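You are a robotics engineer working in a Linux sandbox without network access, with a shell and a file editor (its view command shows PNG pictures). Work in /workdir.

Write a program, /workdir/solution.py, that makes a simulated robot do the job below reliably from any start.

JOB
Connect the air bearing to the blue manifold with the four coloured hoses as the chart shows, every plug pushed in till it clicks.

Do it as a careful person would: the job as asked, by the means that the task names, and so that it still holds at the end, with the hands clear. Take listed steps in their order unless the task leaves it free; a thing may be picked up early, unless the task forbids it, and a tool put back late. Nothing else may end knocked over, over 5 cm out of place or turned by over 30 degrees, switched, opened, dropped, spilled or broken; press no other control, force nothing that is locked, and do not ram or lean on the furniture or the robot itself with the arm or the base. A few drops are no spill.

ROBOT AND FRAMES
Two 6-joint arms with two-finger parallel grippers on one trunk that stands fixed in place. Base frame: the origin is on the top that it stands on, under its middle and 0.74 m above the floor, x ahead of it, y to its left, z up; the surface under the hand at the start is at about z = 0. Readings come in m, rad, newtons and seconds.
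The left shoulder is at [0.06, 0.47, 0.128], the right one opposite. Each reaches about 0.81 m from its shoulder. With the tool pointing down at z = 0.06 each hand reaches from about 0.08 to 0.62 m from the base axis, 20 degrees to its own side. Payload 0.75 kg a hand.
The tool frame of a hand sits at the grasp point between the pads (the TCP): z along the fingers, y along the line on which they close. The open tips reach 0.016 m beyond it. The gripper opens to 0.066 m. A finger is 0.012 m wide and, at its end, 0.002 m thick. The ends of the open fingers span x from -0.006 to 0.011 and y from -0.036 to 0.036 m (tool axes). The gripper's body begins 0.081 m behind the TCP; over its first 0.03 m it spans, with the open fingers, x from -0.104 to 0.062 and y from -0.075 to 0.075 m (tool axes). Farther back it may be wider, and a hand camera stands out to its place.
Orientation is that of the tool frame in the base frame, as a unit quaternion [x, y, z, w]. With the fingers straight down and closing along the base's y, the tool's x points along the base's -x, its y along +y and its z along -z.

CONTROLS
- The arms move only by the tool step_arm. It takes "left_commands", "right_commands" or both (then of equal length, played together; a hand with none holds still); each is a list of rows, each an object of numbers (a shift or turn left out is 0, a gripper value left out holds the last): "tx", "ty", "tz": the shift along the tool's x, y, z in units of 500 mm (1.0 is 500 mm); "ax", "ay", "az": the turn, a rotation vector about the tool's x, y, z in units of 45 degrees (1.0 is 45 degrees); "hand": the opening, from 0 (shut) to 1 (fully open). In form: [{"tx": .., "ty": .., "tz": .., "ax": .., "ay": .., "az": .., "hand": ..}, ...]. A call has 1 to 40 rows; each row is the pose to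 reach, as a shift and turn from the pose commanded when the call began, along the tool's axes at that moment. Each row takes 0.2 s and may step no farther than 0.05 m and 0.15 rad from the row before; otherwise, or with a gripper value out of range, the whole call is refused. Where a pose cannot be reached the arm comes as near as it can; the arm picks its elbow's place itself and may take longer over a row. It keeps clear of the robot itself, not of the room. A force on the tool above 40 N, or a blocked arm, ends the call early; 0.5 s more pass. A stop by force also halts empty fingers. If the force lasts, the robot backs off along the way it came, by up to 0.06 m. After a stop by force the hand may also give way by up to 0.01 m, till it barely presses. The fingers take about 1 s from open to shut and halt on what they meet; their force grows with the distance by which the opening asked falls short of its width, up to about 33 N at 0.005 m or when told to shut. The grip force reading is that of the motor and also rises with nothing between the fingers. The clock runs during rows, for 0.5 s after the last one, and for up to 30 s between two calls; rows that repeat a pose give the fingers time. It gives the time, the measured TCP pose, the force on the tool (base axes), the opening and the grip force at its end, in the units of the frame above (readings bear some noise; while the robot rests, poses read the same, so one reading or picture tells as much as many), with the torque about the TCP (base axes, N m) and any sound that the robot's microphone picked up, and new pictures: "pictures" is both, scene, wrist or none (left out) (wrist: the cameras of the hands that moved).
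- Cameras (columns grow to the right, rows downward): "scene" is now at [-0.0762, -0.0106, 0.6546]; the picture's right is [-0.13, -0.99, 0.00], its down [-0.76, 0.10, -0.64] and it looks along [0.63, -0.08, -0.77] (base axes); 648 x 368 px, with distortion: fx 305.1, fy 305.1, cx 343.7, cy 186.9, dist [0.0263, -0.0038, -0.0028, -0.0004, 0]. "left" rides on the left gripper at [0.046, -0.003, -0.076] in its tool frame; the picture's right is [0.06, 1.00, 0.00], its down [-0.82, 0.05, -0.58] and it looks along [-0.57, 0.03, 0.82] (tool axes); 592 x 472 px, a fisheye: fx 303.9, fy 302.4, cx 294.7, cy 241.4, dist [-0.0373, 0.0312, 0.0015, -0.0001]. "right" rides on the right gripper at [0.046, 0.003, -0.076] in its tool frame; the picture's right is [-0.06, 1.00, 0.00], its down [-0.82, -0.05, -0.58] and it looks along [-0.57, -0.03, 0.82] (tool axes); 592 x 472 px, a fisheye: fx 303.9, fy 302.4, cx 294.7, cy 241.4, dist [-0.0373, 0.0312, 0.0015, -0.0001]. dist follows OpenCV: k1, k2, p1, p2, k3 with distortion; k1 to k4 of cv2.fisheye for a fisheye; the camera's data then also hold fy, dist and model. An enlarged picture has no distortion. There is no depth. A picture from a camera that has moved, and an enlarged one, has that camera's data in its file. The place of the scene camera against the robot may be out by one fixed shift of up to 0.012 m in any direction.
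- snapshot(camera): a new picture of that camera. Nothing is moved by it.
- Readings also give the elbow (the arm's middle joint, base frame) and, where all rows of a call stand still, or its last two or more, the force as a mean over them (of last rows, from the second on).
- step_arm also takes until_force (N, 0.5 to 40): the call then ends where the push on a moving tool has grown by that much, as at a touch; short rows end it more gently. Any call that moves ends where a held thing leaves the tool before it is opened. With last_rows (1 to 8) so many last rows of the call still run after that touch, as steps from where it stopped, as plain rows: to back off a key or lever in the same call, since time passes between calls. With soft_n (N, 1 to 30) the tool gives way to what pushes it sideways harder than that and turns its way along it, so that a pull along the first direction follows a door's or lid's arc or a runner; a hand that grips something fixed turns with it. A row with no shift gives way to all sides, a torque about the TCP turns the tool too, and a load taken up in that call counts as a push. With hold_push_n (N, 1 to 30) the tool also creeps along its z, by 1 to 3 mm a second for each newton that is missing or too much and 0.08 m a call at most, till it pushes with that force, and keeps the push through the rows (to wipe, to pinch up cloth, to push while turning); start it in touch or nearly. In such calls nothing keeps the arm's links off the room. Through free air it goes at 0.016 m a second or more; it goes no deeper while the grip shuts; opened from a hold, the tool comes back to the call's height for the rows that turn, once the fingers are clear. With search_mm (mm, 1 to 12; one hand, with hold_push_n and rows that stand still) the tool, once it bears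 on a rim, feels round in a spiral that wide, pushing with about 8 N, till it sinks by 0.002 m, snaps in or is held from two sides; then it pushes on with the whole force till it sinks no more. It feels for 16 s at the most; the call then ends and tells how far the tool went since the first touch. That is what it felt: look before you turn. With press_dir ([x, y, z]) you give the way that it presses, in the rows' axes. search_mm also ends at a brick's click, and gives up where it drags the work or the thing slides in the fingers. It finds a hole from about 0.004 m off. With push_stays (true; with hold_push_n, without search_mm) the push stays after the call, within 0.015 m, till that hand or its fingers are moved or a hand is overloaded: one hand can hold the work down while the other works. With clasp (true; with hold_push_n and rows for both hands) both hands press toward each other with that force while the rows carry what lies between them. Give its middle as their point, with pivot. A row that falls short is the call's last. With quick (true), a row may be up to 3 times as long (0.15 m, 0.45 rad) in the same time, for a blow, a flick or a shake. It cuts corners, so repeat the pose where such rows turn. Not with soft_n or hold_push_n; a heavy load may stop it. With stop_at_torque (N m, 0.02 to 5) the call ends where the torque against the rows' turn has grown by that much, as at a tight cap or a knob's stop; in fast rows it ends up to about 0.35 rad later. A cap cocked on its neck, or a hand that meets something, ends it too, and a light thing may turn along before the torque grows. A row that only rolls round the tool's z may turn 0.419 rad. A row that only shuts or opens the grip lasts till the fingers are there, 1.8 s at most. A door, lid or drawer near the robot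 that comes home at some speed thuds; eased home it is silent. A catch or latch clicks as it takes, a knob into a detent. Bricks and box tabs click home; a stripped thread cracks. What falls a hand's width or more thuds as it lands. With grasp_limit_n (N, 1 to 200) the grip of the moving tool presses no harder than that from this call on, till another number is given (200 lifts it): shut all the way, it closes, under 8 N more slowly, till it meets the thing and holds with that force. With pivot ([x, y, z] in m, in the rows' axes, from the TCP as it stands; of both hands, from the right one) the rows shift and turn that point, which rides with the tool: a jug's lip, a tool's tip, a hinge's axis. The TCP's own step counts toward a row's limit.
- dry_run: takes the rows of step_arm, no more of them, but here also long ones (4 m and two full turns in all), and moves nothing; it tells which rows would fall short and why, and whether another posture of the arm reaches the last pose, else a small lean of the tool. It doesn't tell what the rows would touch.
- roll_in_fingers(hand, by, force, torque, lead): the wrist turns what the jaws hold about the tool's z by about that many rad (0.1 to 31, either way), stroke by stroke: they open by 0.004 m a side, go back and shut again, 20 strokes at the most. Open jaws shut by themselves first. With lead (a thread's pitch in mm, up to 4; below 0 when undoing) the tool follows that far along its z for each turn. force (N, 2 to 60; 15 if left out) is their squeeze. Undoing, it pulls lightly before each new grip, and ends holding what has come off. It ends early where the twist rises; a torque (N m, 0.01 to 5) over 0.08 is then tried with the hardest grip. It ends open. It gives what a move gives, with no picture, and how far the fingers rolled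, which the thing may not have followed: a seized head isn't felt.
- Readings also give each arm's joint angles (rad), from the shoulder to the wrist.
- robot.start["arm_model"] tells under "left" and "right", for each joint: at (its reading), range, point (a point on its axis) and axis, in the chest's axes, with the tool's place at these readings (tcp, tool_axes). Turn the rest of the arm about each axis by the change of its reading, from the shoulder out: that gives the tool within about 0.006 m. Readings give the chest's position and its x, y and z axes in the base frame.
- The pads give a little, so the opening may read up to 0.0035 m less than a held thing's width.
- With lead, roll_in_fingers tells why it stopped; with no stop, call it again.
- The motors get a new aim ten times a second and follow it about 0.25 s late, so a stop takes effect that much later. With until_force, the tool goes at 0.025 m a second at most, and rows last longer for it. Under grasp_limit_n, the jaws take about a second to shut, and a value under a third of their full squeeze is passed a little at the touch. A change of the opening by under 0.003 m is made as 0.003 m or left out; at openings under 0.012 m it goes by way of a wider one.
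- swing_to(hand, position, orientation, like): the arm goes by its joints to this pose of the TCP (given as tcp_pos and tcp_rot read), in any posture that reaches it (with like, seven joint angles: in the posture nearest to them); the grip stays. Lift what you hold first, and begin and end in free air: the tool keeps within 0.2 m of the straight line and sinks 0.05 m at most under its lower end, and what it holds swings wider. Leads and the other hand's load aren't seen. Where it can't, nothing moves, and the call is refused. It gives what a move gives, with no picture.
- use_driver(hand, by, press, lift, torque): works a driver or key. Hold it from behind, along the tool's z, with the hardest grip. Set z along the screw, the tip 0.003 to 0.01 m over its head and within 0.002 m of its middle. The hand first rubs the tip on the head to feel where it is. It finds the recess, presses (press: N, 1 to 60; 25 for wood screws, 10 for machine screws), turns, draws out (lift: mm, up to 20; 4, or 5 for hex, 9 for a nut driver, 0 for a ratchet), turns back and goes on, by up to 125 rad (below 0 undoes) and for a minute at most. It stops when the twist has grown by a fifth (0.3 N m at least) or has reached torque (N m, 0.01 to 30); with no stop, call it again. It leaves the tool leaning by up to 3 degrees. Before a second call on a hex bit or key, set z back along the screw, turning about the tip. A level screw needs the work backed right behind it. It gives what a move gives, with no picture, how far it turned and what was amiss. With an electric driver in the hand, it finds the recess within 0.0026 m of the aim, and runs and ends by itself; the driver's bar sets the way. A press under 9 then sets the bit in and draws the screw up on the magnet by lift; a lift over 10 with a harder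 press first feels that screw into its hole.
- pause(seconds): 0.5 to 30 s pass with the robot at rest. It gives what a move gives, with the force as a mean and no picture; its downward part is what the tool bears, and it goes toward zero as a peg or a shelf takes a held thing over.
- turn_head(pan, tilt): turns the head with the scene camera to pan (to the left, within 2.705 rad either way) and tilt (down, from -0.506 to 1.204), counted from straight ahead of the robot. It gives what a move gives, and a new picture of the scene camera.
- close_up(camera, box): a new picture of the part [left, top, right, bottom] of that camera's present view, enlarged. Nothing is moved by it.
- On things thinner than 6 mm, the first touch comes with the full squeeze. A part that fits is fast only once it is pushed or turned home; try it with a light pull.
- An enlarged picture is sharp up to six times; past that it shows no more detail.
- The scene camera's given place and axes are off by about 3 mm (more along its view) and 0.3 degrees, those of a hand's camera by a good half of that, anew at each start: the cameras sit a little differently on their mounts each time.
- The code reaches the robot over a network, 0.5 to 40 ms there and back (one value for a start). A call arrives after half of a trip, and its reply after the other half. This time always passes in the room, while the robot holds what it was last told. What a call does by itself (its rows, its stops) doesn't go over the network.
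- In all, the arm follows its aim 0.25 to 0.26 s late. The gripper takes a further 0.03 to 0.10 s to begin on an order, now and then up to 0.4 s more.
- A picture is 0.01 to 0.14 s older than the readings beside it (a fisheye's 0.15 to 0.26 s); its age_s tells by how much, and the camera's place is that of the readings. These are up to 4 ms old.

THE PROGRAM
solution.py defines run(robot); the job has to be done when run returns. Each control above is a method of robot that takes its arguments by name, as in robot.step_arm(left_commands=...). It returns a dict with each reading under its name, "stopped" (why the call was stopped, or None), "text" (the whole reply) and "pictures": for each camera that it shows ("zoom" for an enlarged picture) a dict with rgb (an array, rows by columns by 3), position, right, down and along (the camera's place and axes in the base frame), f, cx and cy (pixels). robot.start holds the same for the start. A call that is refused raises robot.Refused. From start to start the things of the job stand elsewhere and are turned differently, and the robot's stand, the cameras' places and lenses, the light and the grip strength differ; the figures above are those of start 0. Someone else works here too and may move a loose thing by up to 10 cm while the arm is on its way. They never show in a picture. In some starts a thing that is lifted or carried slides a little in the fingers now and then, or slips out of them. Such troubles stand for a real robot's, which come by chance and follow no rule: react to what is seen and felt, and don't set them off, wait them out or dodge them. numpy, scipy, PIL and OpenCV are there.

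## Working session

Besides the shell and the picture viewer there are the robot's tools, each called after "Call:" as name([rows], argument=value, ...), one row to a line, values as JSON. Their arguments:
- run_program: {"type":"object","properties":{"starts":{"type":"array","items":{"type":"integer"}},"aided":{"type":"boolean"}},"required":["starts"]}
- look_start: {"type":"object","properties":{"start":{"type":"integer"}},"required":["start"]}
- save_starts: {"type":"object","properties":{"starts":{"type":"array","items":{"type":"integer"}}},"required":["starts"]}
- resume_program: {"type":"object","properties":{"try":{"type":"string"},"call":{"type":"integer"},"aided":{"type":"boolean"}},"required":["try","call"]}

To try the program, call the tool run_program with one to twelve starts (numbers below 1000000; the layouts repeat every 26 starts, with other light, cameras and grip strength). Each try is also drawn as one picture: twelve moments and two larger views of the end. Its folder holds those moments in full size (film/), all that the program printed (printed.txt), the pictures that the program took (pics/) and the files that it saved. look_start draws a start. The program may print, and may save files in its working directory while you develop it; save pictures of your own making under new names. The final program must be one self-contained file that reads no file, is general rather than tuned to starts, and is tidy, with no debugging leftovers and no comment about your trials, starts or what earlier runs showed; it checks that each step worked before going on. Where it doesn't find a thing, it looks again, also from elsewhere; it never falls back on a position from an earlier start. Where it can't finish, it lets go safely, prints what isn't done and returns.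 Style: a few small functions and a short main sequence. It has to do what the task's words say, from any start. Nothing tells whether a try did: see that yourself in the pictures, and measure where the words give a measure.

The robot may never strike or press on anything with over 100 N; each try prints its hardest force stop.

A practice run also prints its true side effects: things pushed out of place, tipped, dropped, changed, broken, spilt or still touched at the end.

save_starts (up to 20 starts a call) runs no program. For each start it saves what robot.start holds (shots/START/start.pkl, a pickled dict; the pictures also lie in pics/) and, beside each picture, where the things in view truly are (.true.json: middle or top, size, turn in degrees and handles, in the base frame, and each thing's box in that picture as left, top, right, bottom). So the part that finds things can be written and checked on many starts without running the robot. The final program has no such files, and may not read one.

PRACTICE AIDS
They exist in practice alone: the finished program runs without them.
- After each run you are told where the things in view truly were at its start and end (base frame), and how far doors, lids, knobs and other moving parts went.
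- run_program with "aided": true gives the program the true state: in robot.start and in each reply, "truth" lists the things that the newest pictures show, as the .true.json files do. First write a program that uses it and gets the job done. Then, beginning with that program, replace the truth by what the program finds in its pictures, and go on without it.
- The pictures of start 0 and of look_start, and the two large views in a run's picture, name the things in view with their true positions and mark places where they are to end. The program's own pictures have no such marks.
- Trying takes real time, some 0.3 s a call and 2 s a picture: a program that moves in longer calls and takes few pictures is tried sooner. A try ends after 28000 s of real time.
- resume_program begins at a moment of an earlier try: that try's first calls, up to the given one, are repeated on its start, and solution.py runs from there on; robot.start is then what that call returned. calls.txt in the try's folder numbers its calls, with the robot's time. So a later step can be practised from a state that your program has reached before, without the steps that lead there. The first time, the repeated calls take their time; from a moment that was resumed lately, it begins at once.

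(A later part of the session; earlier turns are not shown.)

Call:
run_program(starts=[0,8,12,15,16,17,19,20,21,22,23,25])

```text
start 0: the program ran to its end; ended at 744 s after 725 calls; force stops 0; side effects: none; picture: runs/048_start0/film.png
truly, at the start (base frame, m): blue test hose middle [0.381, 0.255, 0.006]; blue hose plug middle [0.427, 0.173, 0.008], turned 36.0 degrees; blue hose plug middle [0.459, 0.204, 0.008], turned 37.0 degrees; yellow test hose middle [0.245, -0.347, 0.004]; yellow hose plug middle [0.189, -0.268, 0.008], turned -167.0 degrees; yellow hose plug middle [0.251, -0.25, 0.008], turned 20.0 degrees; red test hose middle [0.312, 0.272, 0.006]; red hose plug middle [0.251, 0.196, 0.008], turned 161.0 degrees; red hose plug middle [0.317, 0.174, 0.008], turned 164.0 degrees; green test hose middle [0.389, -0.305, 0.004]; green hose plug middle [0.372, -0.209, 0.008], turned 161.0 degrees; green hose plug middle [0.436, -0.22, 0.008], turned 163.0 degrees; hose chart middle [0.617, -0.01, 0.133], turned -88.0 degrees
truly, at the end (base frame, m): blue test hose middle [0.355, 0.026, 0.132]; blue hose plug middle [0.383, 0.085, 0.046], turned -125.0 degrees; blue hose plug middle [0.341, -0.035, 0.046], turned 124.0 degrees; yellow test hose middle [0.306, 0.026, 0.131]; yellow hose plug middle [0.257, -0.035, 0.046], turned 11.0 degrees; yellow hose plug middle [0.341, 0.085, 0.046], turned 14.0 degrees; red test hose middle [0.347, 0.024, 0.131]; red hose plug middle [0.299, 0.085, 0.046], turned 170.0 degrees; red hose plug middle [0.383, -0.035, 0.046], turned 160.0 degrees; green test hose middle [0.284, 0.024, 0.133]; green hose plug middle [0.299, -0.035, 0.046], turned 11.0 degrees; green hose plug middle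 [0.257, 0.085, 0.046], turned -1.0 degrees
t=171 Looking: DROP right [ 0.249 -0.151  0.446]
t=175 Trying again: slip.
t=175 Starting over: the yellow hose has slipped out of the fingers.
t=335 Looking: DROP left [0.249 0.224 0.42 ]
t=339 Starting over: slip.
t=358 Looking: DROP left [0.25  0.27  0.345]
t=362 Starting over: slip.
t=391 Looking: DROP right [ 0.25  -0.27   0.341]
t=394 Starting over: slip.
t=580 Trying again: the hand pushes the blue hose away.
t=744 All four hoses are connected.

start 8: the program ran to its end; ended at 1001 s after 951 calls; force stops 2, the hardest at 41 N; side effects: none; picture: runs/048_start8/film.png
truly, at the start (base frame, m): blue test hose middle [0.369, 0.256, 0.004]; blue hose plug middle [0.3, 0.188, 0.008], turned 142.0 degrees; blue hose plug middle [0.358, 0.16, 0.008], turned 153.0 degrees; yellow test hose middle [0.115, -0.3, 0.004]; yellow hose plug middle [0.081, -0.21, 0.008], turned 178.0 degrees; yellow hose plug middle [0.144, -0.208, 0.008], turned 6.0 degrees; red test hose middle [0.22, 0.053, 0.027]; red hose plug middle [0.128, 0.029, 0.008], turned -37.0 degrees; red hose plug middle [0.18, -0.013, 0.008], turned -28.0 degrees; green test hose middle [0.349, -0.361, 0.004]; green hose plug middle [0.32, -0.268, 0.008], turned 174.0 degrees; green hose plug middle [0.384, -0.27, 0.008], turned 171.0 degrees; hose chart middle [0.529, -0.03, 0.133], turned -92.0 degrees
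truly, at the end (base frame, m): blue test hose middle [0.303, -0.01, 0.129]; blue hose plug middle [0.291, -0.085, 0.046], turned 27.0 degrees; blue hose plug middle [0.333, 0.035, 0.046], turned 5.0 degrees; yellow test hose middle [0.24, -0.029, 0.13]; yellow hose plug middle [0.291, 0.035, 0.046], turned -155.0 degrees; yellow hose plug middle [0.207, -0.085, 0.046], turned -168.0 degrees; red test hose middle [0.291, -0.023, 0.117]; red hose plug middle [0.249, 0.035, 0.046], turned -63.0 degrees; red hose plug middle [0.333, -0.085, 0.046], turned -48.0 degrees; green test hose middle [0.22, -0.025, 0.133]; green hose plug middle [0.207, 0.035, 0.046], turned 143.0 degrees; green hose plug middle [0.249, -0.085, 0.046], turned 167.0 degrees
t=29 Looking: DROP left [0.251 0.271 0.339]
t=34 Starting over: slip.
t=59 Looking: DROP left [0.249 0.153 0.456]
t=62 Trying again: slip.
t=62 Starting over: the red hose has slipped out of the fingers.
t=89 Looking: DROP right [ 0.227 -0.258  0.339]
t=92 Starting over: slip.
t=106 Looking: DROP right [ 0.251 -0.276  0.168]
t=110 Starting over: slip.
t=652 Trying again: the red plug is not where it was expected.
t=779 Trying again: a move was stopped (stopped in row 3 (left hand): the force on the tool passed its limit at 40 N (the readings are from after the stop) (hand on the other arm); the commanded pose is now the measured one).
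t=796 Trying again: a move was stopped (stopped in row 8 (left hand): the force on the tool passed its limit at 41 N (the readings are from after the stop) (hand on the other arm); the commanded pose is now the measured one).
t=845 Trying again: the red plug is not where it was expected.
t=883 Trying again: the hand pushes the red hose away.
t=1001 All four hoses are connected.

start 12: the program ran to its end; ended at 655 s after 649 calls; force stops 0; side effects: none; picture: runs/048_start12/film.png
truly, at the start (base frame, m): blue test hose middle [0.331, 0.223, 0.004]; blue hose plug middle [0.323, 0.127, 0.008], turned -178.0 degrees; blue hose plug middle [0.385, 0.143, 0.008], turned -166.0 degrees; yellow test hose middle [0.15, -0.289, 0.004]; yellow hose plug middle [0.075, -0.228, 0.008], turned -152.0 degrees; yellow hose plug middle [0.129, -0.194, 0.008], turned 36.0 degrees; red test hose middle [0.234, 0.224, 0.004]; red hose plug middle [0.16, 0.163, 0.008], turned -31.0 degrees; red hose plug middle [0.214, 0.13, 0.008], turned 147.0 degrees; green test hose middle [0.302, -0.401, 0.004]; green hose plug middle [0.315, -0.305, 0.008], turned 149.0 degrees; green hose plug middle [0.372, -0.334, 0.008], turned 146.0 degrees; hose chart middle [0.544, -0.062, 0.133], turned -95.0 degrees
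truly, at the end (base frame, m): blue test hose middle [0.32, -0.029, 0.133]; blue hose plug middle [0.333, 0.035, 0.046], turned 159.0 degrees; blue hose plug middle [0.291, -0.085, 0.046], turned 161.0 degrees; yellow test hose middle [0.257, -0.028, 0.131]; yellow hose plug middle [0.207, -0.085, 0.046], turned 30.0 degrees; yellow hose plug middle [0.291, 0.035, 0.046], turned 25.0 degrees; red test hose middle [0.282, -0.029, 0.131]; red hose plug middle [0.333, -0.085, 0.046], turned 23.0 degrees; red hose plug middle [0.249, 0.035, 0.046], turned 28.0 degrees; green test hose middle [0.219, -0.023, 0.132]; green hose plug middle [0.207, 0.035, 0.046], turned 143.0 degrees; green hose plug middle [0.249, -0.085, 0.046], turned 162.0 degrees
t=17 Looking: DROP left [0.16  0.17  0.167]
t=22 Starting over: slip.
t=180 Looking: DROP right [ 0.253 -0.22   0.419]
t=184 Starting over: slip.
t=200 Looking: DROP right [ 0.305 -0.284  0.333]
t=204 Starting over: slip.
t=226 Looking: DROP left [0.269 0.236 0.339]
t=231 Starting over: slip.
t=655 All four hoses are connected.

start 15: the program ran to its end; ended at 694 s after 671 calls; force stops 0; side effects: none; picture: runs/048_start15/film.png
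truly, at the start (base frame, m): blue test hose middle [0.401, 0.314, 0.004]; blue hose plug middle [0.344, 0.236, 0.008], turned 150.0 degrees; blue hose plug middle [0.405, 0.217, 0.008], turned 161.0 degrees; yellow test hose middle [0.153, -0.267, 0.004]; yellow hose plug middle [0.084, -0.199, 0.008], turned -156.0 degrees; yellow hose plug middle [0.141, -0.171, 0.008], turned 31.0 degrees; red test hose middle [0.122, 0.299, 0.004]; red hose plug middle [0.072, 0.216, 0.008], turned -11.0 degrees; red hose plug middle [0.135, 0.203, 0.008], turned 167.0 degrees; green test hose middle [0.273, -0.309, 0.004]; green hose plug middle [0.234, -0.22, 0.008], turned -179.0 degrees; green hose plug middle [0.298, -0.216, 0.008], turned 137.0 degrees; hose chart middle [0.505, -0.105, 0.133], turned -89.0 degrees
truly, at the end (base frame, m): blue test hose middle [0.318, 0.023, 0.133]; blue hose plug middle [0.333, 0.085, 0.046], turned 163.0 degrees; blue hose plug middle [0.291, -0.035, 0.046], turned 152.0 degrees; yellow test hose middle [0.243, 0.027, 0.131]; yellow hose plug middle [0.291, 0.085, 0.046], turned 157.0 degrees; yellow hose plug middle [0.207, -0.035, 0.046], turned 157.0 degrees; red test hose middle [0.286, -0.066, 0.048]; red hose plug middle [0.228, -0.145, 0.062], turned 148.0 degrees; red hose plug middle [0.289, -0.158, 0.063], turned 121.0 degrees; green test hose middle [0.226, 0.027, 0.134]; green hose plug middle [0.207, 0.085, 0.046], turned 162.0 degrees; green hose plug middle [0.249, -0.035, 0.046], turned 148.0 degrees
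t=27 Looking: DROP left [0.249 0.27  0.339]
t=31 Starting over: slip.
t=72 Looking: DROP right [ 0.251 -0.149  0.407]
t=77 Trying again: slip.
t=77 Starting over: the red hose has slipped out of the fingers.
t=404 Looking: DROP left [0.249 0.151 0.408]
t=408 Trying again: slip.
t=408 Starting over: the green hose has slipped out of the fingers.
t=550 Starting over: the red plug is not where it was expected.
t=560 Starting over: the red plug is not where it was expected.
t=570 Starting over: the red plug is not where it was expected.
t=579 Starting over: the red plug is not where it was expected.
t=589 Starting over: the red plug is not where it was expected.
t=599 Starting over: the red plug is not where it was expected.
t=608 Starting over: the red plug is not where it was expected.
t=618 Starting over: the red plug is not where it was expected.
t=628 Starting over: the red plug is not where it was expected.
t=638 Starting over: the red plug is not where it was expected.
t=648 Starting over: the red plug is not where it was expected.
t=658 Starting over: the red plug is not where it was expected.
t=668 Starting over: the red plug is not where it was expected.
t=677 Starting over: the red plug is not where it was expected.
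t=687 Starting over: the red plug is not where it was expected.
t=694 Not connected: red

start 16: the program ran to its end; ended at 675 s after 653 calls; force stops 0; side effects: none; picture: runs/048_start16/film.png
truly, at the start (base frame, m): blue test hose middle [0.427, 0.278, 0.004]; blue hose plug middle [0.354, 0.215, 0.008], turned 137.0 degrees; blue hose plug middle [0.409, 0.183, 0.008], turned 149.0 degrees; yellow test hose middle [0.099, -0.272, 0.004]; yellow hose plug middle [0.132, -0.181, 0.008], turned 138.0 degrees; yellow hose plug middle [0.182, -0.221, 0.008], turned -35.0 degrees; red test hose middle [0.107, 0.261, 0.004]; red hose plug middle [0.1, 0.164, 0.008], turned 16.0 degrees; red hose plug middle [0.162, 0.181, 0.008], turned -167.0 degrees; green test hose middle [0.415, -0.398, 0.004]; green hose plug middle [0.343, -0.333, 0.008], turned -155.0 degrees; green hose plug middle [0.399, -0.303, 0.008], turned -158.0 degrees; hose chart middle [0.588, -0.058, 0.133], turned -91.0 degrees
truly, at the end (base frame, m): blue test hose middle [0.352, 0.026, 0.133]; blue hose plug middle [0.341, -0.035, 0.046], turned 15.0 degrees; blue hose plug middle [0.383, 0.085, 0.046], turned 18.0 degrees; yellow test hose middle [0.295, 0.027, 0.132]; yellow hose plug middle [0.341, 0.085, 0.046], turned 178.0 degrees; yellow hose plug middle [0.257, -0.035, 0.046], turned 152.0 degrees; red test hose middle [0.34, 0.021, 0.131]; red hose plug middle [0.299, 0.085, 0.046], turned -178.0 degrees; red hose plug middle [0.383, -0.035, 0.046], turned 148.0 degrees; green test hose middle [0.284, 0.025, 0.132]; green hose plug middle [0.299, -0.035, 0.046], turned 11.0 degrees; green hose plug middle [0.257, 0.085, 0.046], turned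 32.0 degrees
t=158 Looking: DROP right [ 0.128 -0.181  0.17 ]
t=162 Starting over: slip.
t=215 Looking: DROP left [0.25  0.151 0.408]
t=219 Trying again: slip.
t=219 Starting over: the yellow hose has slipped out of the fingers.
t=235 Looking: DROP left [0.357 0.215 0.163]
t=239 Starting over: slip.
t=400 Looking: DROP right [ 0.275 -0.286  0.339]
t=404 Starting over: slip.
t=675 All four hoses are connected.

start 17: the program ran to its end; ended at 676 s after 657 calls; force stops 0; side effects: none; picture: runs/048_start17/film.png
truly, at the start (base frame, m): blue test hose middle [0.387, 0.194, 0.004]; blue hose plug middle [0.319, 0.124, 0.008], turned 143.0 degrees; blue hose plug middle [0.377, 0.097, 0.008], turned 154.0 degrees; yellow test hose middle [0.051, -0.265, 0.004]; yellow hose plug middle [0.081, -0.174, 0.008], turned 139.0 degrees; yellow hose plug middle [0.132, -0.213, 0.008], turned -33.0 degrees; red test hose middle [0.103, 0.164, 0.004]; red hose plug middle [0.135, 0.073, 0.008], turned 39.0 degrees; red hose plug middle [0.185, 0.113, 0.008], turned -143.0 degrees; green test hose middle [0.31, -0.426, 0.004]; green hose plug middle [0.321, -0.329, 0.008], turned 151.0 degrees; green hose plug middle [0.378, -0.357, 0.008], turned 147.0 degrees; hose chart middle [0.562, -0.024, 0.133], turned -92.0 degrees
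truly, at the end (base frame, m): blue test hose middle [0.305, -0.024, 0.133]; blue hose plug middle [0.291, -0.085, 0.046], turned 20.0 degrees; blue hose plug middle [0.333, 0.035, 0.046], turned 20.0 degrees; yellow test hose middle [0.255, -0.023, 0.131]; yellow hose plug middle [0.207, -0.085, 0.046], turned 14.0 degrees; yellow hose plug middle [0.291, 0.035, 0.046], turned 22.0 degrees; red test hose middle [0.296, -0.026, 0.131]; red hose plug middle [0.249, 0.035, 0.046], turned 163.0 degrees; red hose plug middle [0.333, -0.085, 0.046], turned 162.0 degrees; green test hose middle [0.22, -0.026, 0.133]; green hose plug middle [0.207, 0.035, 0.046], turned 154.0 degrees; green hose plug middle [0.249, -0.085, 0.046], turned 169.0 degrees
t=311 Looking: DROP left [0.32  0.128 0.164]
t=315 Starting over: slip.
t=477 Looking: DROP right [ 0.374 -0.361  0.163]
t=481 Starting over: slip.
t=502 Looking: DROP right [ 0.317 -0.319  0.337]
t=506 Starting over: slip.
t=676 All four hoses are connected.

start 19: the program ran to its end; ended at 741 s after 723 calls; force stops 4, the hardest at 60 N; side effects: none; picture: runs/048_start19/film.png
truly, at the start (base frame, m): blue test hose middle [0.372, 0.153, 0.004]; blue hose plug middle [0.364, 0.056, 0.008], turned -178.0 degrees; blue hose plug middle [0.426, 0.072, 0.008], turned -167.0 degrees; yellow test hose middle [0.293, -0.486, 0.004]; yellow hose plug middle [0.222, -0.421, 0.008], turned -155.0 degrees; yellow hose plug middle [0.278, -0.391, 0.008], turned 33.0 degrees; red test hose middle [0.2, 0.092, 0.004]; red hose plug middle [0.124, 0.032, 0.008], turned -32.0 degrees; red hose plug middle [0.178, -0.003, 0.008], turned 146.0 degrees; green test hose middle [0.382, -0.492,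 0.004]; green hose plug middle [0.337, -0.406, 0.008], turned -176.0 degrees; green hose plug middle [0.401, -0.397, 0.008], turned -179.0 degrees; hose chart middle [0.582, -0.124, 0.133], turned -91.0 degrees
truly, at the end (base frame, m): blue test hose middle [0.369, -0.077, 0.133]; blue hose plug middle [0.383, -0.015, 0.046], turned 161.0 degrees; blue hose plug middle [0.341, -0.135, 0.046], turned 161.0 degrees; yellow test hose middle [0.309, -0.078, 0.13]; yellow hose plug middle [0.257, -0.135, 0.046], turned 9.0 degrees; yellow hose plug middle [0.341, -0.015, 0.046], turned 8.0 degrees; red test hose middle [0.36, -0.071, 0.126]; red hose plug middle [0.299, -0.015, 0.046], turned 163.0 degrees; red hose plug middle [0.383, -0.135, 0.046], turned 162.0 degrees; green test hose middle [0.244, -0.073, 0.093]; green hose plug middle [0.257, -0.015, 0.047], turned 161.0 degrees; green hose plug middle [0.21, -0.061, 0.012], turned -124.0 degrees
t=28 Looking: DROP left [0.249 0.272 0.34 ]
t=31 Starting over: slip.
t=199 Looking: DROP right [ 0.247 -0.151  0.445]
t=203 Trying again: slip.
t=203 Starting over: the yellow hose has slipped out of the fingers.
t=215 Starting over: a move was stopped (stopped in row 3 (right hand): the force on the tool passed its limit at 60 N (the readings are from after the stop); the commanded pose is now the measured one).
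t=247 Looking: DROP left [0.251 0.269 0.342]
t=251 Starting over: slip.
t=431 Looking: DROP right [ 0.334 -0.414  0.167]
t=435 Starting over: slip.
t=587 Starting over: a move was stopped (stopped in row 7 (right hand): the held thing left the tool; the commanded pose is now the measured one).
t=605 Starting over: a move was stopped (stopped in row 5 (right hand): the force on the tool passed its limit at 53 N (the readings are from after the stop); the commanded pose is now the measured one).
t=606 Starting over: a move was stopped (stopped in row 3 (right hand): the force on the tool passed its limit at 42 N (the readings are from after the stop); the commanded pose is now the measured one).
t=607 Starting over: a move was stopped (stopped in row 3 (right hand): the force on the tool passed its limit at 40 N (the readings are from after the stop); the commanded pose is now the measured one).
t=741 All four hoses are connected.

start 20: the program ran to its end; ended at 675 s after 659 calls; force stops 0; side effects: none; picture: runs/048_start20/film.png
truly, at the start (base frame, m): blue test hose middle [0.327, 0.172, 0.004]; blue hose plug middle [0.334, 0.076, 0.008], turned -169.0 degrees; blue hose plug middle [0.393, 0.101, 0.008], turned -158.0 degrees; yellow test hose middle [0.238, -0.466, 0.004]; yellow hose plug middle [0.22, -0.371, 0.008], turned 168.0 degrees; yellow hose plug middle [0.284, -0.38, 0.008], turned -5.0 degrees; red test hose middle [0.131, 0.075, 0.004]; red hose plug middle [0.15, -0.019, 0.008], turned 31.0 degrees; red hose plug middle [0.206, 0.013, 0.008], turned -151.0 degrees; green test hose middle [0.37, -0.521, 0.004]; green hose plug middle [0.341, -0.429, 0.008], turned 174.0 degrees; green hose plug middle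 [0.405, -0.431, 0.008], turned 171.0 degrees; hose chart middle [0.56, -0.155, 0.133], turned -85.0 degrees
truly, at the end (base frame, m): blue test hose middle [0.355, -0.125, 0.133]; blue hose plug middle [0.341, -0.185, 0.046], turned 19.0 degrees; blue hose plug middle [0.383, -0.065, 0.046], turned 22.0 degrees; yellow test hose middle [0.306, -0.124, 0.131]; yellow hose plug middle [0.257, -0.185, 0.046], turned 11.0 degrees; yellow hose plug middle [0.341, -0.065, 0.046], turned 20.0 degrees; red test hose middle [0.334, -0.128, 0.131]; red hose plug middle [0.383, -0.185, 0.046], turned 22.0 degrees; red hose plug middle [0.299, -0.065, 0.046], turned 16.0 degrees; green test hose middle [0.27, -0.126, 0.133]; green hose plug middle [0.257, -0.065, 0.046], turned 161.0 degrees; green hose plug middle [0.299, -0.185, 0.046], turned 154.0 degrees
t=17 Looking: DROP right [ 0.143 -0.012  0.16 ]
t=21 Starting over: slip.
t=318 Looking: DROP left [0.289 0.177 0.331]
t=322 Starting over: slip.
t=348 Looking: DROP left [0.249 0.271 0.34 ]
t=353 Starting over: slip.
t=370 Looking: DROP right [ 0.405 -0.433  0.168]
t=374 Starting over: slip.
t=675 All four hoses are connected.

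start 21: the program ran to its end; ended at 684 s after 687 calls; force stops 0; side effects: none; picture: runs/048_start21/film.png
truly, at the start (base frame, m): blue test hose middle [0.371, 0.194, 0.004]; blue hose plug middle [0.343, 0.101, 0.008], turned 170.0 degrees; blue hose plug middle [0.407, 0.104, 0.008], turned -179.0 degrees; yellow test hose middle [0.231, -0.418, 0.004]; yellow hose plug middle [0.199, -0.327, 0.008], turned 177.0 degrees; yellow hose plug middle [0.263, -0.327, 0.008], turned 4.0 degrees; red test hose middle [0.13, 0.232, 0.004]; red hose plug middle [0.094, 0.142, 0.008], turned -1.0 degrees; red hose plug middle [0.158, 0.139, 0.008], turned 176.0 degrees; green test hose middle [0.363, -0.412, 0.004]; green hose plug middle [0.337, -0.318, 0.008], turned 172.0 degrees; green hose plug middle [0.401, -0.323, 0.008], turned 169.0 degrees; hose chart middle [0.565, -0.13, 0.133], turned -93.0 degrees
truly, at the end (base frame, m): blue test hose middle [0.305, -0.021, 0.133]; blue hose plug middle [0.291, -0.085, 0.046], turned 0.0 degrees; blue hose plug middle [0.333, 0.035, 0.046], turned 10.0 degrees; yellow test hose middle [0.245, -0.024, 0.131]; yellow hose plug middle [0.291, 0.035, 0.046], turned 159.0 degrees; yellow hose plug middle [0.207, -0.085, 0.046], turned 168.0 degrees; red test hose middle [0.301, -0.024, 0.13]; red hose plug middle [0.249, 0.035, 0.046], turned 170.0 degrees; red hose plug middle [0.333, -0.085, 0.046], turned 166.0 degrees; green test hose middle [0.218, -0.022, 0.132]; green hose plug middle [0.207, 0.035, 0.046], turned 139.0 degrees; green hose plug middle [0.249, -0.085, 0.046], turned 165.0 degrees
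t=21 Looking: DROP left [0.199 0.211 0.334]
t=25 Starting over: slip.
t=188 Looking: DROP right [ 0.236 -0.289  0.34 ]
t=192 Starting over: slip.
t=207 Looking: DROP right [ 0.274 -0.279  0.34 ]
t=211 Starting over: slip.
t=389 Looking: DROP right [ 0.316 -0.282  0.166]
t=392 Starting over: slip.
t=684 All four hoses are connected.

start 22: the program ran to its end; ended at 878 s after 862 calls; force stops 0; side effects: none; picture: runs/048_start22/film.png
truly, at the start (base frame, m): blue test hose middle [0.336, 0.239, 0.004]; blue hose plug middle [0.354, 0.144, 0.008], turned -163.0 degrees; blue hose plug middle [0.409, 0.176, 0.008], turned -151.0 degrees; yellow test hose middle [0.064, -0.267, 0.004]; yellow hose plug middle [0.085, -0.173, 0.008], turned 145.0 degrees; yellow hose plug middle [0.14, -0.207, 0.008], turned -22.0 degrees; red test hose middle [0.181, 0.292, 0.004]; red hose plug middle [0.167, 0.196, 0.008], turned 11.0 degrees; red hose plug middle [0.23, 0.208, 0.008], turned -171.0 degrees; green test hose middle [0.269, -0.358, 0.004]; green hose plug middle [0.299, -0.266, 0.008], turned 139.0 degrees; green hose plug middle [0.35, -0.305, 0.008], turned 136.0 degrees; hose chart middle [0.516, -0.096, 0.133], turned -89.0 degrees
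truly, at the end (base frame, m): blue test hose middle [0.232, 0.03, 0.12]; blue hose plug middle [0.241, -0.035, 0.046], turned 16.0 degrees; blue hose plug middle [0.283, 0.085, 0.046], turned 26.0 degrees; yellow test hose middle [0.197, 0.016, 0.122]; yellow hose plug middle [0.157, -0.035, 0.047], turned -19.0 degrees; yellow hose plug middle [0.234, 0.035, 0.025], turned -19.0 degrees; red test hose middle [0.228, 0.02, 0.13]; red hose plug middle [0.283, -0.035, 0.046], turned -11.0 degrees; red hose plug middle [0.199, 0.085, 0.046], turned 32.0 degrees; green test hose middle [0.166, 0.025, 0.132]; green hose plug middle [0.157, 0.085, 0.046], turned 161.0 degrees; green hose plug middle [0.199, -0.035, 0.046], turned 170.0 degrees
t=37 Looking: DROP left [0.249 0.152 0.444]
t=41 Trying again: slip.
t=41 Starting over: the red hose has slipped out of the fingers.
t=64 Looking: DROP right [ 0.092 -0.187  0.167]
t=69 Starting over: slip.
t=109 Trying again: the hand pushes the yellow hose away.
t=113 Looking: DROP right [ 0.255 -0.22   0.46 ]
t=117 Starting over: slip.
t=289 Looking: DROP right [ 0.25  -0.151  0.444]
t=293 Trying again: slip.
t=293 Starting over: the green hose has slipped out of the fingers.
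t=878 All four hoses are connected.

start 23: the program ran to its end; ended at 646 s after 636 calls; force stops 0; side effects: none; picture: runs/048_start23/film.png
truly, at the start (base frame, m): blue test hose middle [0.351, 0.272, 0.004]; blue hose plug middle [0.312, 0.184, 0.008], turned 163.0 degrees; blue hose plug middle [0.376, 0.178, 0.008], turned 174.0 degrees; yellow test hose middle [0.239, -0.364, 0.004]; yellow hose plug middle [0.16, -0.308, 0.008], turned -148.0 degrees; yellow hose plug middle [0.212, -0.27, 0.008], turned 40.0 degrees; red test hose middle [0.033, 0.217, 0.004]; red hose plug middle [0.062, 0.125, 0.008], turned 37.0 degrees; red hose plug middle [0.113, 0.163, 0.008], turned -145.0 degrees; green test hose middle [0.35, -0.41, 0.004]; green hose plug middle [0.298, -0.329, 0.008], turned -170.0 degrees; green hose plug middle [0.36, -0.314, 0.008], turned -174.0 degrees; hose chart middle [0.533, -0.049, 0.133], turned -93.0 degrees
truly, at the end (base frame, m): blue test hose middle [0.324, -0.023, 0.132]; blue hose plug middle [0.333, 0.035, 0.046], turned 167.0 degrees; blue hose plug middle [0.291, -0.085, 0.046], turned 168.0 degrees; yellow test hose middle [0.258, -0.026, 0.13]; yellow hose plug middle [0.207, -0.085, 0.046], turned 24.0 degrees; yellow hose plug middle [0.291, 0.035, 0.046], turned 16.0 degrees; red test hose middle [0.302, -0.022, 0.13]; red hose plug middle [0.249, 0.035, 0.046], turned 169.0 degrees; red hose plug middle [0.333, -0.085, 0.046], turned 167.0 degrees; green test hose middle [0.235, -0.027, 0.133]; green hose plug middle [0.249, -0.085, 0.046], turned 17.0 degrees; green hose plug middle [0.207, 0.035, 0.046], turned 15.0 degrees
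t=24 Looking: DROP left [0.18  0.228 0.336]
t=28 Starting over: slip.
t=54 Looking: DROP left [0.225 0.266 0.342]
t=58 Starting over: slip.
t=367 Looking: DROP right [ 0.297 -0.335  0.167]
t=372 Starting over: slip.
t=646 All four hoses are connected.

start 25: the program ran to its end; ended at 723 s after 694 calls; force stops 0; side effects: none; picture: runs/048_start25/film.png
truly, at the start (base frame, m): blue test hose middle [0.349, 0.212, 0.004]; blue hose plug middle [0.317, 0.121, 0.008], turned 167.0 degrees; blue hose plug middle [0.381, 0.12, 0.008], turned 179.0 degrees; yellow test hose middle [0.294, -0.394, 0.004]; yellow hose plug middle [0.253, -0.306, 0.008], turned -177.0 degrees; yellow hose plug middle [0.317, -0.299, 0.008], turned 10.0 degrees; red test hose middle [0.261, 0.206, 0.004]; red hose plug middle [0.189, 0.141, 0.008], turned -28.0 degrees; red hose plug middle [0.246, 0.111, 0.008], turned 150.0 degrees; green test hose middle [0.537, -0.37, 0.004]; green hose plug middle [0.458, -0.314, 0.008], turned -149.0 degrees; green hose plug middle [0.51, -0.277, 0.008], turned -152.0 degrees; hose chart middle [0.57, -0.007, 0.133], turned -98.0 degrees
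truly, at the end (base frame, m): blue test hose middle [0.371, -0.024, 0.133]; blue hose plug middle [0.383, 0.035, 0.046], turned 169.0 degrees; blue hose plug middle [0.341, -0.085, 0.046], turned 158.0 degrees; yellow test hose middle [0.182, -0.187, 0.083]; yellow hose plug middle [0.238, -0.206, 0.022], turned 40.0 degrees; yellow hose plug middle [0.208, -0.229, 0.015], turned 44.0 degrees; red test hose middle [0.347, -0.026, 0.131]; red hose plug middle [0.299, 0.035, 0.046], turned -160.0 degrees; red hose plug middle [0.382, -0.085, 0.046], turned -175.0 degrees; green test hose middle [0.269, -0.026, 0.133]; green hose plug middle [0.257, 0.035, 0.046], turned 157.0 degrees; green hose plug middle [0.299, -0.085, 0.046], turned 165.0 degrees
t=22 Looking: DROP left [0.234 0.238 0.339]
t=27 Starting over: slip.
t=46 Looking: DROP left [0.26  0.251 0.342]
t=50 Starting over: slip.
t=67 Looking: DROP right [ 0.252 -0.313  0.171]
t=71 Starting over: slip.
t=99 Looking: DROP right [ 0.252 -0.22   0.419]
t=104 Starting over: slip.
t=129 Starting over: a move was stopped (stopped in row 3 (left hand): the held thing left the tool; the commanded pose is now the measured one).
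t=594 Starting over: a move was stopped (stopped in row 9 (right hand): the held thing left the tool; the commanded pose is now the measured one).
t=600 Starting over: the yellow plug is not where it was expected.
t=611 Starting over: the yellow plug is not where it was expected.
t=621 Starting over: the yellow plug is not where it was expected.
t=632 Starting over: the yellow plug is not where it was expected.
t=643 Starting over: the yellow plug is not where it was expected.
t=654 Starting over: the yellow plug is not where it was expected.
t=664 Starting over: the yellow plug is not where it was expected.
t=675 Starting over: the yellow plug is not where it was expected.
t=685 Starting over: the yellow plug is not where it was expected.
t=696 Starting over: the yellow plug is not where it was expected.
t=706 Starting over: the yellow plug is not where it was expected.
t=717 Starting over: the yellow plug is not where it was expected.
t=723 Not connected: yellow
```

```bash
cd /workdir; grep -n "=====\|Looking\|Starting\|Trying\|snap\|unseated" runs/048_start22/log.txt | cut -c1-160; 
```

```text
6:    unseated []
10:===== red
39:Looking: DROP left [0.249 0.152 0.444]
43:Trying again: slip.
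44:Starting over: the red hose has slipped out of the fingers.
46:    unseated []
50:===== yellow
72:Looking: DROP right [ 0.092 -0.187  0.167]
76:Starting over: slip.
79:    unseated []
83:===== yellow
119:Trying again: the hand pushes the yellow hose away.
123:Looking: DROP right [ 0.255 -0.22   0.46 ]
127:Starting over: slip.
129:    unseated []
133:===== blue
313:   >> step_arm ['heard: snap']
338:   >> step_arm ['heard: snap']
350:    unseated []
354:===== green
378:Looking: DROP right [ 0.25  -0.151  0.444]
382:Trying again: slip.
383:Starting over: the green hose has slipped out of the fingers.
385:    unseated []
389:===== green
604:   >> step_arm ['heard: snap']
764:   >> step_arm ['heard: snap']
776:    unseated []
780:===== yellow
1100:   >> step_arm ['heard: snap']
1161:   >> step_arm ['heard: snap']
1175:    unseated []
1183:===== red
1373:   >> step_arm ['heard: snap']
1392:   >> step_arm ['heard: snap']
1404:    unseated []
```

```bash
cd /workdir && grep -n "=====\|Looking\|Starting\|Trying\|snap\|unseated" runs/048_start19/log.txt | cut -c1-160 | tail -22
```

```text
622:   >> step_arm ['heard: snap']
636:    unseated []
640:===== green
655:Looking: DROP right [ 0.334 -0.414  0.167]
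659:Starting over: slip.
662:    unseated []
666:===== green
839:   >> step_arm ['heard: snap']
864:   >> step_arm ['heard: snap']
878:    unseated []
882:===== yellow
897:Starting over: a move was stopped (stopped in row 7 (right hand): the held thing left the tool; the commanded pose is now the measured one).
899:    unseated []
903:===== yellow
919:Starting over: a move was stopped (stopped in row 5 (right hand): the force on the tool passed its limit at 53 N (the readings are from after the stop); the
921:Starting over: a move was stopped (stopped in row 3 (right hand): the force on the tool passed its limit at 42 N (the readings are from after the stop); the
923:Starting over: a move was stopped (stopped in row 3 (right hand): the force on the tool passed its limit at 40 N (the readings are from after the stop); the
925:    unseated []
929:===== yellow
1110:   >> step_arm ['heard: snap']
1131:   >> step_arm ['heard: snap']
1143:    unseated []
```

```bash
cd /workdir && sed -n 1020,1104p runs/048_start22/log.txt | grep -v "^pic" | cut -c1-170; sed -n 1160,1182p runs/048_start22/log.txt | cut -c1-170
```

```text
    look right off [ 0.   0.9 -5.3] tilt [ 0.3 -0.7] q [0.4] E [0.1 1.9 1.1] lean 48 p [6.8 0.9 4.2]
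t=660.2 r [ 0.153 -0.027  0.065] err [-0.4  1.5 -0.8] 0.5° F [0.9, 2.5, 8.5] op 0.0123 q [ 1.51  0.42 -1.91]
    press right step 3 lead 5 F [0.9 2.5 8.5]
    look right off [ 0.1  0.5 -9.1] tilt [ 0.7 -0.9] q [0.28] E [0.3 2.  0.9] lean 48 p [6.9 1.1 4. ]
    look left off [ 0.1  1.1 -8.8] tilt [1.  1.3] q [0.54] E [-1.7  5.4  6.1] lean 45 p [ 5.1 -0.8  4.4]
t=662.8 l [0.247 0.087 0.066] err [ 0.6 -2.1  4.1] 0.8° F [-0.4, 1.0, 12.7] op 0.0144 q [ 1.5   0.43 -1.85]
    press left step 4 lead 8 F [-0.4  1.  12.7]
    look left off [ 0.2  0.8 -9.1] tilt [1.  1.3] q [0.46] E [-1.9  5.5  6.1] lean 47 p [ 5.  -1.   4.6]
t=664.6 l [0.248 0.088 0.066] err [ 0.3 -1.6  4.5] 0.7° F [-1.5, 0.7, 16.6] op 0.0144 q [ 1.57  0.46 -1.93]
    press left step 4 lead 12 F [-1.5  0.7 16.6]
    look left off [ 0.3  0.5 -9.3] tilt [1.  0.2] q [0.42] E [-1.4  5.5  6. ] lean 48 p [ 5.1 -1.   5.1]
t=666.3 l [0.248 0.088 0.066] err [ 0.3 -1.2  4.1] 0.6° F [-2.4, 2.5, 20.8] op 0.0142 q [ 1.6   0.48 -1.96]
    press left step 4 lead 16 F [-2.4  2.5 20.8]
    look left off [ 0.2  0.3 -9.3] tilt [ 0.7 -0.4] q [0.46] E [-1.3  5.6  5.8] lean 48 p [ 4.9 -1.   5.1]
t=668.0 l [0.248 0.088 0.066] err [ 0.1 -0.8  3.9] 0.6° F [-3.8, -2.5, 16.7] op 0.0142 q [ 1.61  0.48 -1.97]
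    press left step 4 lead 20 F [-3.8 -2.5 16.7]
    look left off [ 0.1  1.  -9.4] tilt [0.9 1.2] q [0.51] E [-1.2  5.7  5.7] lean 50 p [ 4.9 -1.2  5.1]
t=669.7 l [0.249 0.088 0.066] err [ 0.8 -2.   3.7] 0.5° F [-5.5, 4.9, 28.7] op 0.0142 q [ 1.66  0.51 -2.02]
    press left step 4 lead 24 F [-5.5  4.9 28.7]
    look left off [ 0.1  0.2 -9.6] tilt [ 0.5 -0.3] q [0.43] E [-1.4  5.6  5.7] lean 49 p [ 4.7 -0.9  4.6]
t=671.2 l [0.249 0.088 0.066] err [ 0.1 -0.3 -0.1] 0.5° F [-2.6, 1.5, 26.6] op 0.0142 q [ 1.66  0.51 -2.02]
    press left step 0 lead 24 F [-2.6  1.5 26.6]
    look left off [ 0.1  0.  -9.8] tilt [ 0.4 -0.7] q [0.44] E [-0.9  5.5  5.8] lean 49 p [ 4.8 -1.   4.6]
t=673.0 l [0.249 0.088 0.066] err [ 0.5 -0.5  3.7] 0.4° F [-6.9, 1.0, 24.7] op 0.0142 q [ 1.66  0.51 -2.02]
    press left step 4 lead 28 F [-6.9  1.  24.7]
    look left off [ 0.2  0.1 -9.9] tilt [ 0.5 -0.7] q [0.44] E [-1.1  5.6  5.6] lean 49 p [ 4.5 -1.1  4.7]
t=674.7 l [0.249 0.088 0.065] err [ 1.1 -0.7  3.6] 0.6° F [-5.5, 6.9, 35.0] op 0.0142 q [ 1.66  0.51 -2.02]
    press left step 4 lead 31 F [-5.5  6.9 35. ]
    look left off [  0.2   0.2 -10.2] tilt [ 0.2 -0.4] q [0.43] E [-1.   5.7  5.7] lean 50 p [ 4.4 -1.   4.5]
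t=677.0 l [0.249 0.088 0.065] err [ -2.3   4.2 -19.2] 2.5° F [1.2, -9.8, 6.6] op 0.0142 q [ 1.53  0.5  -1.88]
    press left step -19 lead 12 F [ 1.2 -9.8  6.6]
t=678.6 l [0.249 0.087 0.065] err [ -1.9   3.7 -12.1] 2.0° F [2.9, -9.8, -1.7] op 0.0142 q [ 1.43  0.5  -1.76]
    press left step -12 lead -0 F [ 2.9 -9.8 -1.7]
    look left off [ -0.    1.7 -10.4] tilt [-1.2  2.5] q [0.46] E [-1.6  5.4  5.9] lean 48 p [ 4.4 -1.3  4.4]
    grip left 0.0243 0.0
t=681.5 l [0.247 0.092 0.062] err [-0.4  1.8 -5.7] 0.9° F [6.0, -7.2, -6.2] op 0.0243 q [ 1.42  0.47 -1.75]
t=682.7 l [0.247 0.09  0.067] err [-0.4 -0.2 -0.3] 0.3° F [7.5, -8.4, -4.0] op 0.0243 q [ 1.44  0.46 -1.78]
    grip left 0.0147 33.4
t=684.5 l [0.247 0.09  0.068] err [-0.3  0.9  0. ] 0.2° F [3.4, -6.0, -0.6] op 0.0147 q [ 1.43  0.46 -1.77]
    press left step -0 lead -0 F [ 3.4 -6.  -0.6]
    look left off [ 0.3  0.8 -9.8] tilt [1.9 2.4] q [0.55] E [-1.8  5.4  6. ] lean 47 p [ 4.1 -1.3  8.6]
    regrip left
    look left off [ 0.2  0.4 -9.8] tilt [1.8 1.5] q [0.39] E [-1.7  5.5  6. ] lean 47 p [ 4.1 -1.4  8.5]
t=687.2 l [0.248 0.091 0.069] err [-0.6 -1.1  5.3] 1.1° F [-0.8, -0.4, 3.2] op 0.0147 q [ 1.48  0.49 -1.83]
    press left step 4 lead 5 F [-0.8 -0.4  3.2]
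    look left off [ 0.3  0.5 -8.9] tilt [1.3 0.7] q [0.49] E [-1.5  5.6  5.9] lean 47 p [ 3.8 -1.2  8.5]
t=689.2 l [0.249 0.091 0.068] err [ 0.9 -1.5  4. ] 0.9° F [-2.6, 3.2, 8.4] op 0.0146 q [ 1.54  0.51 -1.88]
    press left step 4 lead 9 F [-2.6  3.2  8.4]
    look left off [ 0.2 -0.3 -9.1] tilt [-0.3 -1.3] q [0.53] E [-1.4  5.6  5.9] lean 47 p [ 4.1 -1.2  8.2]
t=691.0 l [0.249 0.091 0.068] err [1.  0.1 3.3] 1.0° F [-0.3, 0.8, 7.8] op 0.0146 q [ 1.53  0.51 -1.88]
    press left step 4 lead 12 F [-0.3  0.8  7.8]
    look left off [ 0.1 -0.3 -9.8] tilt [-0.5 -1.7] q [0.51] E [-1.2  5.6  5.8] lean 46 p [ 4.1 -1.2  8.7]
t=692.7 l [0.248 0.091 0.067] err [ 0.2 -0.4  2.5] 0.5° F [-2.4, 3.1, 9.9] op 0.0146 q [ 1.51  0.49 -1.84]
    press left step 4 lead 15 F [-2.4  3.1  9.9]
    look left off [  0.2  -0.1 -11.2] tilt [-0.2 -0.3] q [0.56] E [-1.1  5.4  6. ] lean 47 p [ 4.1 -1.   8.7]
t=694.6 l [0.248 0.09  0.066] err [ 1.  -2.1  3.2] 0.6° F [-3.2, 8.2, 18.1] op 0.0146 q [ 1.52  0.49 -1.86]
    press left step 4 lead 18 F [-3.2  8.2 18.1]
    look left off [  0.2   0.1 -11.6] tilt [-0.3  1.8] q [0.45] E [-1.5  5.4  6. ] lean 49 p [ 4.  -0.9  8.4]
t=696.4 l [0.249 0.09  0.065] err [ 1.4 -2.5  3.8] 0.6° F [-0.4, 2.5, 18.7] op 0.0146 q [ 1.62  0.49 -1.98]
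    press left step 4 lead 22 F [-0.4  2.5 18.7]
    look left off [  0.1   0.4 -12.1] tilt [0.2 1.9] q [0.46] E [-1.6  5.6  5.9] lean 50 p [ 4.1 -0.9  8.5]
   >> step_arm ['heard: snap']
t=698.2 l [0.249 0.091 0.062] err [ 0.8 -2.   0.3] 0.6° F [1.8, -5.1, 15.8] op 0.0146 q [ 1.7   0.52 -2.07]
    press left step 4 lead 22 F [ 1.8 -5.1 15.8]
t=699.8 l [0.249 0.092 0.062] err [ -2.2   4.3 -13.2] 1.5° F [5.3, -12.0, 0.0] op 0.0146 q [ 1.63  0.51 -1.98]
    press left step -13 lead 9 F [  5.3 -12.    0. ]
    look right off [  0.1   0.9 -11.7] tilt [1.  1.1] q [0.24] E [-1.3  1.9  0.8] lean 47 p [6.5 1.  3. ]
   >> step_arm ['heard: snap']
t=724.6 r [ 0.154 -0.027  0.057] err [ 0.4  0.2 -0.4] 0.1° F [-5.1, -5.4, 27.2] op 0.012 q [ 1.46  0.45 -1.86]
    press right step 4 lead 30 F [-5.1 -5.4 27.2]
t=726.4 r [ 0.154 -0.028  0.056] err [ -0.4  -5.2 -18.9] 2.5° F [1.4, 10.1, 5.3] op 0.012 q [ 1.31  0.45 -1.7 ]
    press right step -18 lead 11 F [ 1.4 10.1  5.3]
t=727.7 r [ 0.154 -0.028  0.056] err [ -0.6  -4.5 -11.2] 1.5° F [-1.3, 8.2, -3.9] op 0.012 q [ 1.22  0.45 -1.6 ]
    press right step -11 lead -0 F [-1.3  8.2 -3.9]
    grip left 0.0256 0.0
    grip right 0.0259 0.1
t=731.5 l [0.247 0.132 0.087] err [-0.7 -0.3 -4.4] 0.6° F [7.5, -7.3, -3.5] op 0.0256 q [ 1.38  0.58 -1.78]
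t=731.5 r [ 0.163 -0.064  0.086] err [ 0.9 -2.6 -6. ] 1.4° F [4.8, 10.7, -4.8] op 0.0259 q [ 1.05  0.55 -1.46]
t=733.0 l [0.243 0.216 0.184] err [-4.1  3.3 -3.1] 0.6° F [0.1, -0.9, -5.9] op 0.0256 q [ 0.94  0.96 -1.38]
t=733.0 r [ 0.16  -0.144  0.187] err [-3.4 -0.6  0.5] 0.5° F [2.9, 6.7, -1.2] op 0.0259 q [ 0.75  0.87 -1.15]
pic 315 scene
    unseated []
pic 316 scene
pic 317 scene
t=739.4 l [0.252 0.252 0.3  ] err [ 2.   1.5 -0.3] 1.0° F [-7.7, 7.3, -8.2] op 0.0256 q [0.07 2.04 0.32]
t=739.4 r [ 0.251 -0.252  0.3  ] err [ 1.2 -1.6  0.4] 1.2° F [-5.8, -6.6, -7.8] op 0.0259 q [0.06 2.03 0.32]
pic 318 left
pic 319 right
    choose_plug ('red', [0.198, 0.048], 90)
```

```bash
cd /workdir && sed -n 862,928p runs/048_start19/log.txt | cut -c1-170
```

```text
pic 217 right
    look right off [  0.    1.2 -11.4] tilt [-1.  -0.4] q [0.45] E [ 0.4 -2.6  4.3] lean 45 p [10.5  0.1  7.5]
   >> step_arm ['heard: snap']
t=562.7 r [ 0.297 -0.129  0.062] err [ 1.   1.3 -1.9] 0.3° F [4.4, 5.0, 18.0] op 0.0131 q [ 1.22  0.65 -1.92]
    press right step 4 lead 15 F [ 4.4  5.  18. ]
t=564.0 r [ 0.297 -0.129  0.062] err [-2.1 -2.8 -9.4] 1.1° F [3.2, 7.5, 4.5] op 0.013 q [ 1.17  0.65 -1.87]
    press right step -9 lead 6 F [3.2 7.5 4.5]
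t=565.1 r [ 0.297 -0.13   0.062] err [-1.4 -2.5 -5.9] 0.9° F [2.1, 6.7, -1.8] op 0.013 q [ 1.14  0.66 -1.84]
    press right step -6 lead 0 F [ 2.1  6.7 -1.8]
    grip left 0.0259 0.0
    grip right 0.0259 0.0
t=568.5 l [0.251 0.011 0.083] err [ -0.1   0.7 -10.1] 1.0° F [5.6, -10.4, -4.6] op 0.0259 q [ 0.97  0.45 -1.26]
t=568.5 r [ 0.298 -0.166  0.092] err [ 0.2 -0.7 -6. ] 0.9° F [7.5, 6.0, -3.9] op 0.0259 q [ 0.99  0.78 -1.73]
t=570.0 l [0.251 0.09  0.184] err [ 0.1 -0.6  1.2] 0.4° F [6.2, -9.1, -1.3] op 0.0259 q [ 0.73  0.72 -1.04]
t=570.0 r [ 0.296 -0.246  0.19 ] err [-2.  -0.7 -2. ] 0.7° F [1.6, 1.2, -6.7] op 0.0259 q [ 0.79  1.18 -1.58]
pic 218 scene
    unseated []
pic 219 scene
pic 220 scene
    choose_plug ('yellow', [0.198, -0.12], -72)
===== yellow
t=577.1 r [ 0.202 -0.126  0.139] err [ 3.8 -5.5  0.7] 1.7° F [-3.8, -8.4, -1.3] op 0.0661 q [-0.02  1.3  -0.67]
pic 221 right
    find_plug [ 0.205 -0.119  0.001] [ 0.311 -0.942  0.128] moved [ 7.  1. -7.]
t=578.6 r [ 0.206 -0.111  0.066] err [0.3 8.  4.9] 1.5° F [-1.1, 2.3, 6.5] op 0.04 q [-0.01  1.06 -0.72]
pic 222 right
    find_plug [ 0.205 -0.12   0.005] [ 0.316 -0.949  0.006] moved [-0. -1.  4.]
t=579.7 r [ 0.201 -0.121  0.035] err [-4.5 -0.7 -0.3] 0.4° F [-1.7, 2.4, 6.1] op 0.0275 q [ 0.    0.97 -0.72]
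pic 223 right
    find_plug [ 0.203 -0.12   0.007] [ 0.288 -0.958 -0.003] moved [-3. -0.  2.]
t=580.9 r [ 0.199 -0.118  0.028] err [-3.5  2.2  2.7] 0.6° F [-5.1, -0.9, 10.5] op 0.0272 q [ 0.01  0.94 -0.68]
t=581.8 r [ 0.199 -0.118  0.028] err [-0.3 -0.3 -3.7] 0.2° F [-5.5, -1.2, 4.7] op 0.0274 q [ 0.01  0.95 -0.68]
    grip right 0.0133 32.4
t=584.5 r [ 0.208 -0.122  0.176] err [  3.3  -1.8 -11.7] 2.0° F [0.6, 2.1, -5.4] op 0.0133 q [ 0.    1.45 -0.68]
   >> step_arm ['heard: thud', 'stopped in row 7 (right hand): the held thing left the tool; the commanded pose is now the measured one']
Starting over: a move was stopped (stopped in row 7 (right hand): the held thing left the tool; the commanded pose is now the measured one).
pic 224 scene
    unseated []
pic 225 scene
pic 226 scene
    choose_plug ('yellow', [0.236, -0.082], -12)
===== yellow
t=592.6 r [ 0.256 -0.27   0.268] err [-3.3 -4.5 -1.9] 0.9° F [-5.1, -5.1, -4.4] op 0.0661 q [-0.01  1.69 -1.  ]
t=595.1 r [ 0.238 -0.083  0.138] err [ 1.7 -1.1 -0.5] 0.8° F [-4.9, -9.8, -1.2] op 0.0661 q [-0.01  1.36 -1.79]
pic 227 right
    find_plug [ 0.238 -0.086  0.002] [ 0.987 -0.161  0.024] moved [ 2. -4. -6.]
t=596.6 r [ 0.24  -0.082  0.066] err [2.  4.4 4.2] 0.9° F [-0.7, -0.4, 4.1] op 0.04 q [-0.    1.12 -1.85]
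pic 228 right
    find_plug [ 0.238 -0.086  0.009] [ 0.988 -0.157 -0.002] moved [0. 0. 7.]
t=598.2 r [ 0.237 -0.086  0.04 ] err [-0.7  0.2  1.6] 0.3° F [-0.4, 0.5, 4.8] op 0.0275 q [ 0.    1.05 -1.85]
pic 229 right
    find_plug [ 0.237 -0.085  0.009] [ 0.987 -0.159 -0.031] moved [-1.  1.  0.]
t=599.5 r [ 0.238 -0.084  0.027] err [0.6 1.1 0.1] 0.5° F [0.5, 0.8, 6.1] op 0.0275 q [-0.    1.02 -1.84]
t=600.4 r [ 0.235 -0.084  0.02 ] err [-2.2  1.7  1.2] 0.7° F [-1.1, 2.2, 6.6] op 0.0275 q [ 0.    1.01 -1.85]
    grip right 0.0146 32.9
t=603.3 r [ 0.237 -0.088  0.161] err [  2.7  -4.6 -17.6] 2.8° F [1.4, 1.5, -8.7] op 0.0146 q [-0.    1.47 -1.83]
   >> step_arm ['stopped in row 5 (right hand): the force on the tool passed its limit at 53 N (the readings are from after the stop); the commanded pose is now the measu
Starting over: a move was stopped (stopped in row 5 (right hand): the force on the tool passed its limit at 53 N (the readings are from after the stop); the commanded pos
   >> step_arm ['stopped in row 3 (right hand): the force on the tool passed its limit at 42 N (the readings are from after the stop); the commanded pose is now the measu
Starting over: a move was stopped (stopped in row 3 (right hand): the force on the tool passed its limit at 42 N (the readings are from after the stop); the commanded pos
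   >> step_arm ['heard: pop, thud', 'stopped in row 3 (right hand): the force on the tool passed its limit at 40 N (the readings are from after the stop); the commanded p
Starting over: a move was stopped (stopped in row 3 (right hand): the force on the tool passed its limit at 40 N (the readings are from after the stop); the commanded pos
pic 230 scene
    unseated []
pic 231 scene
pic 232 scene
    choose_plug ('yellow', [0.28, -0.074], -18)
```

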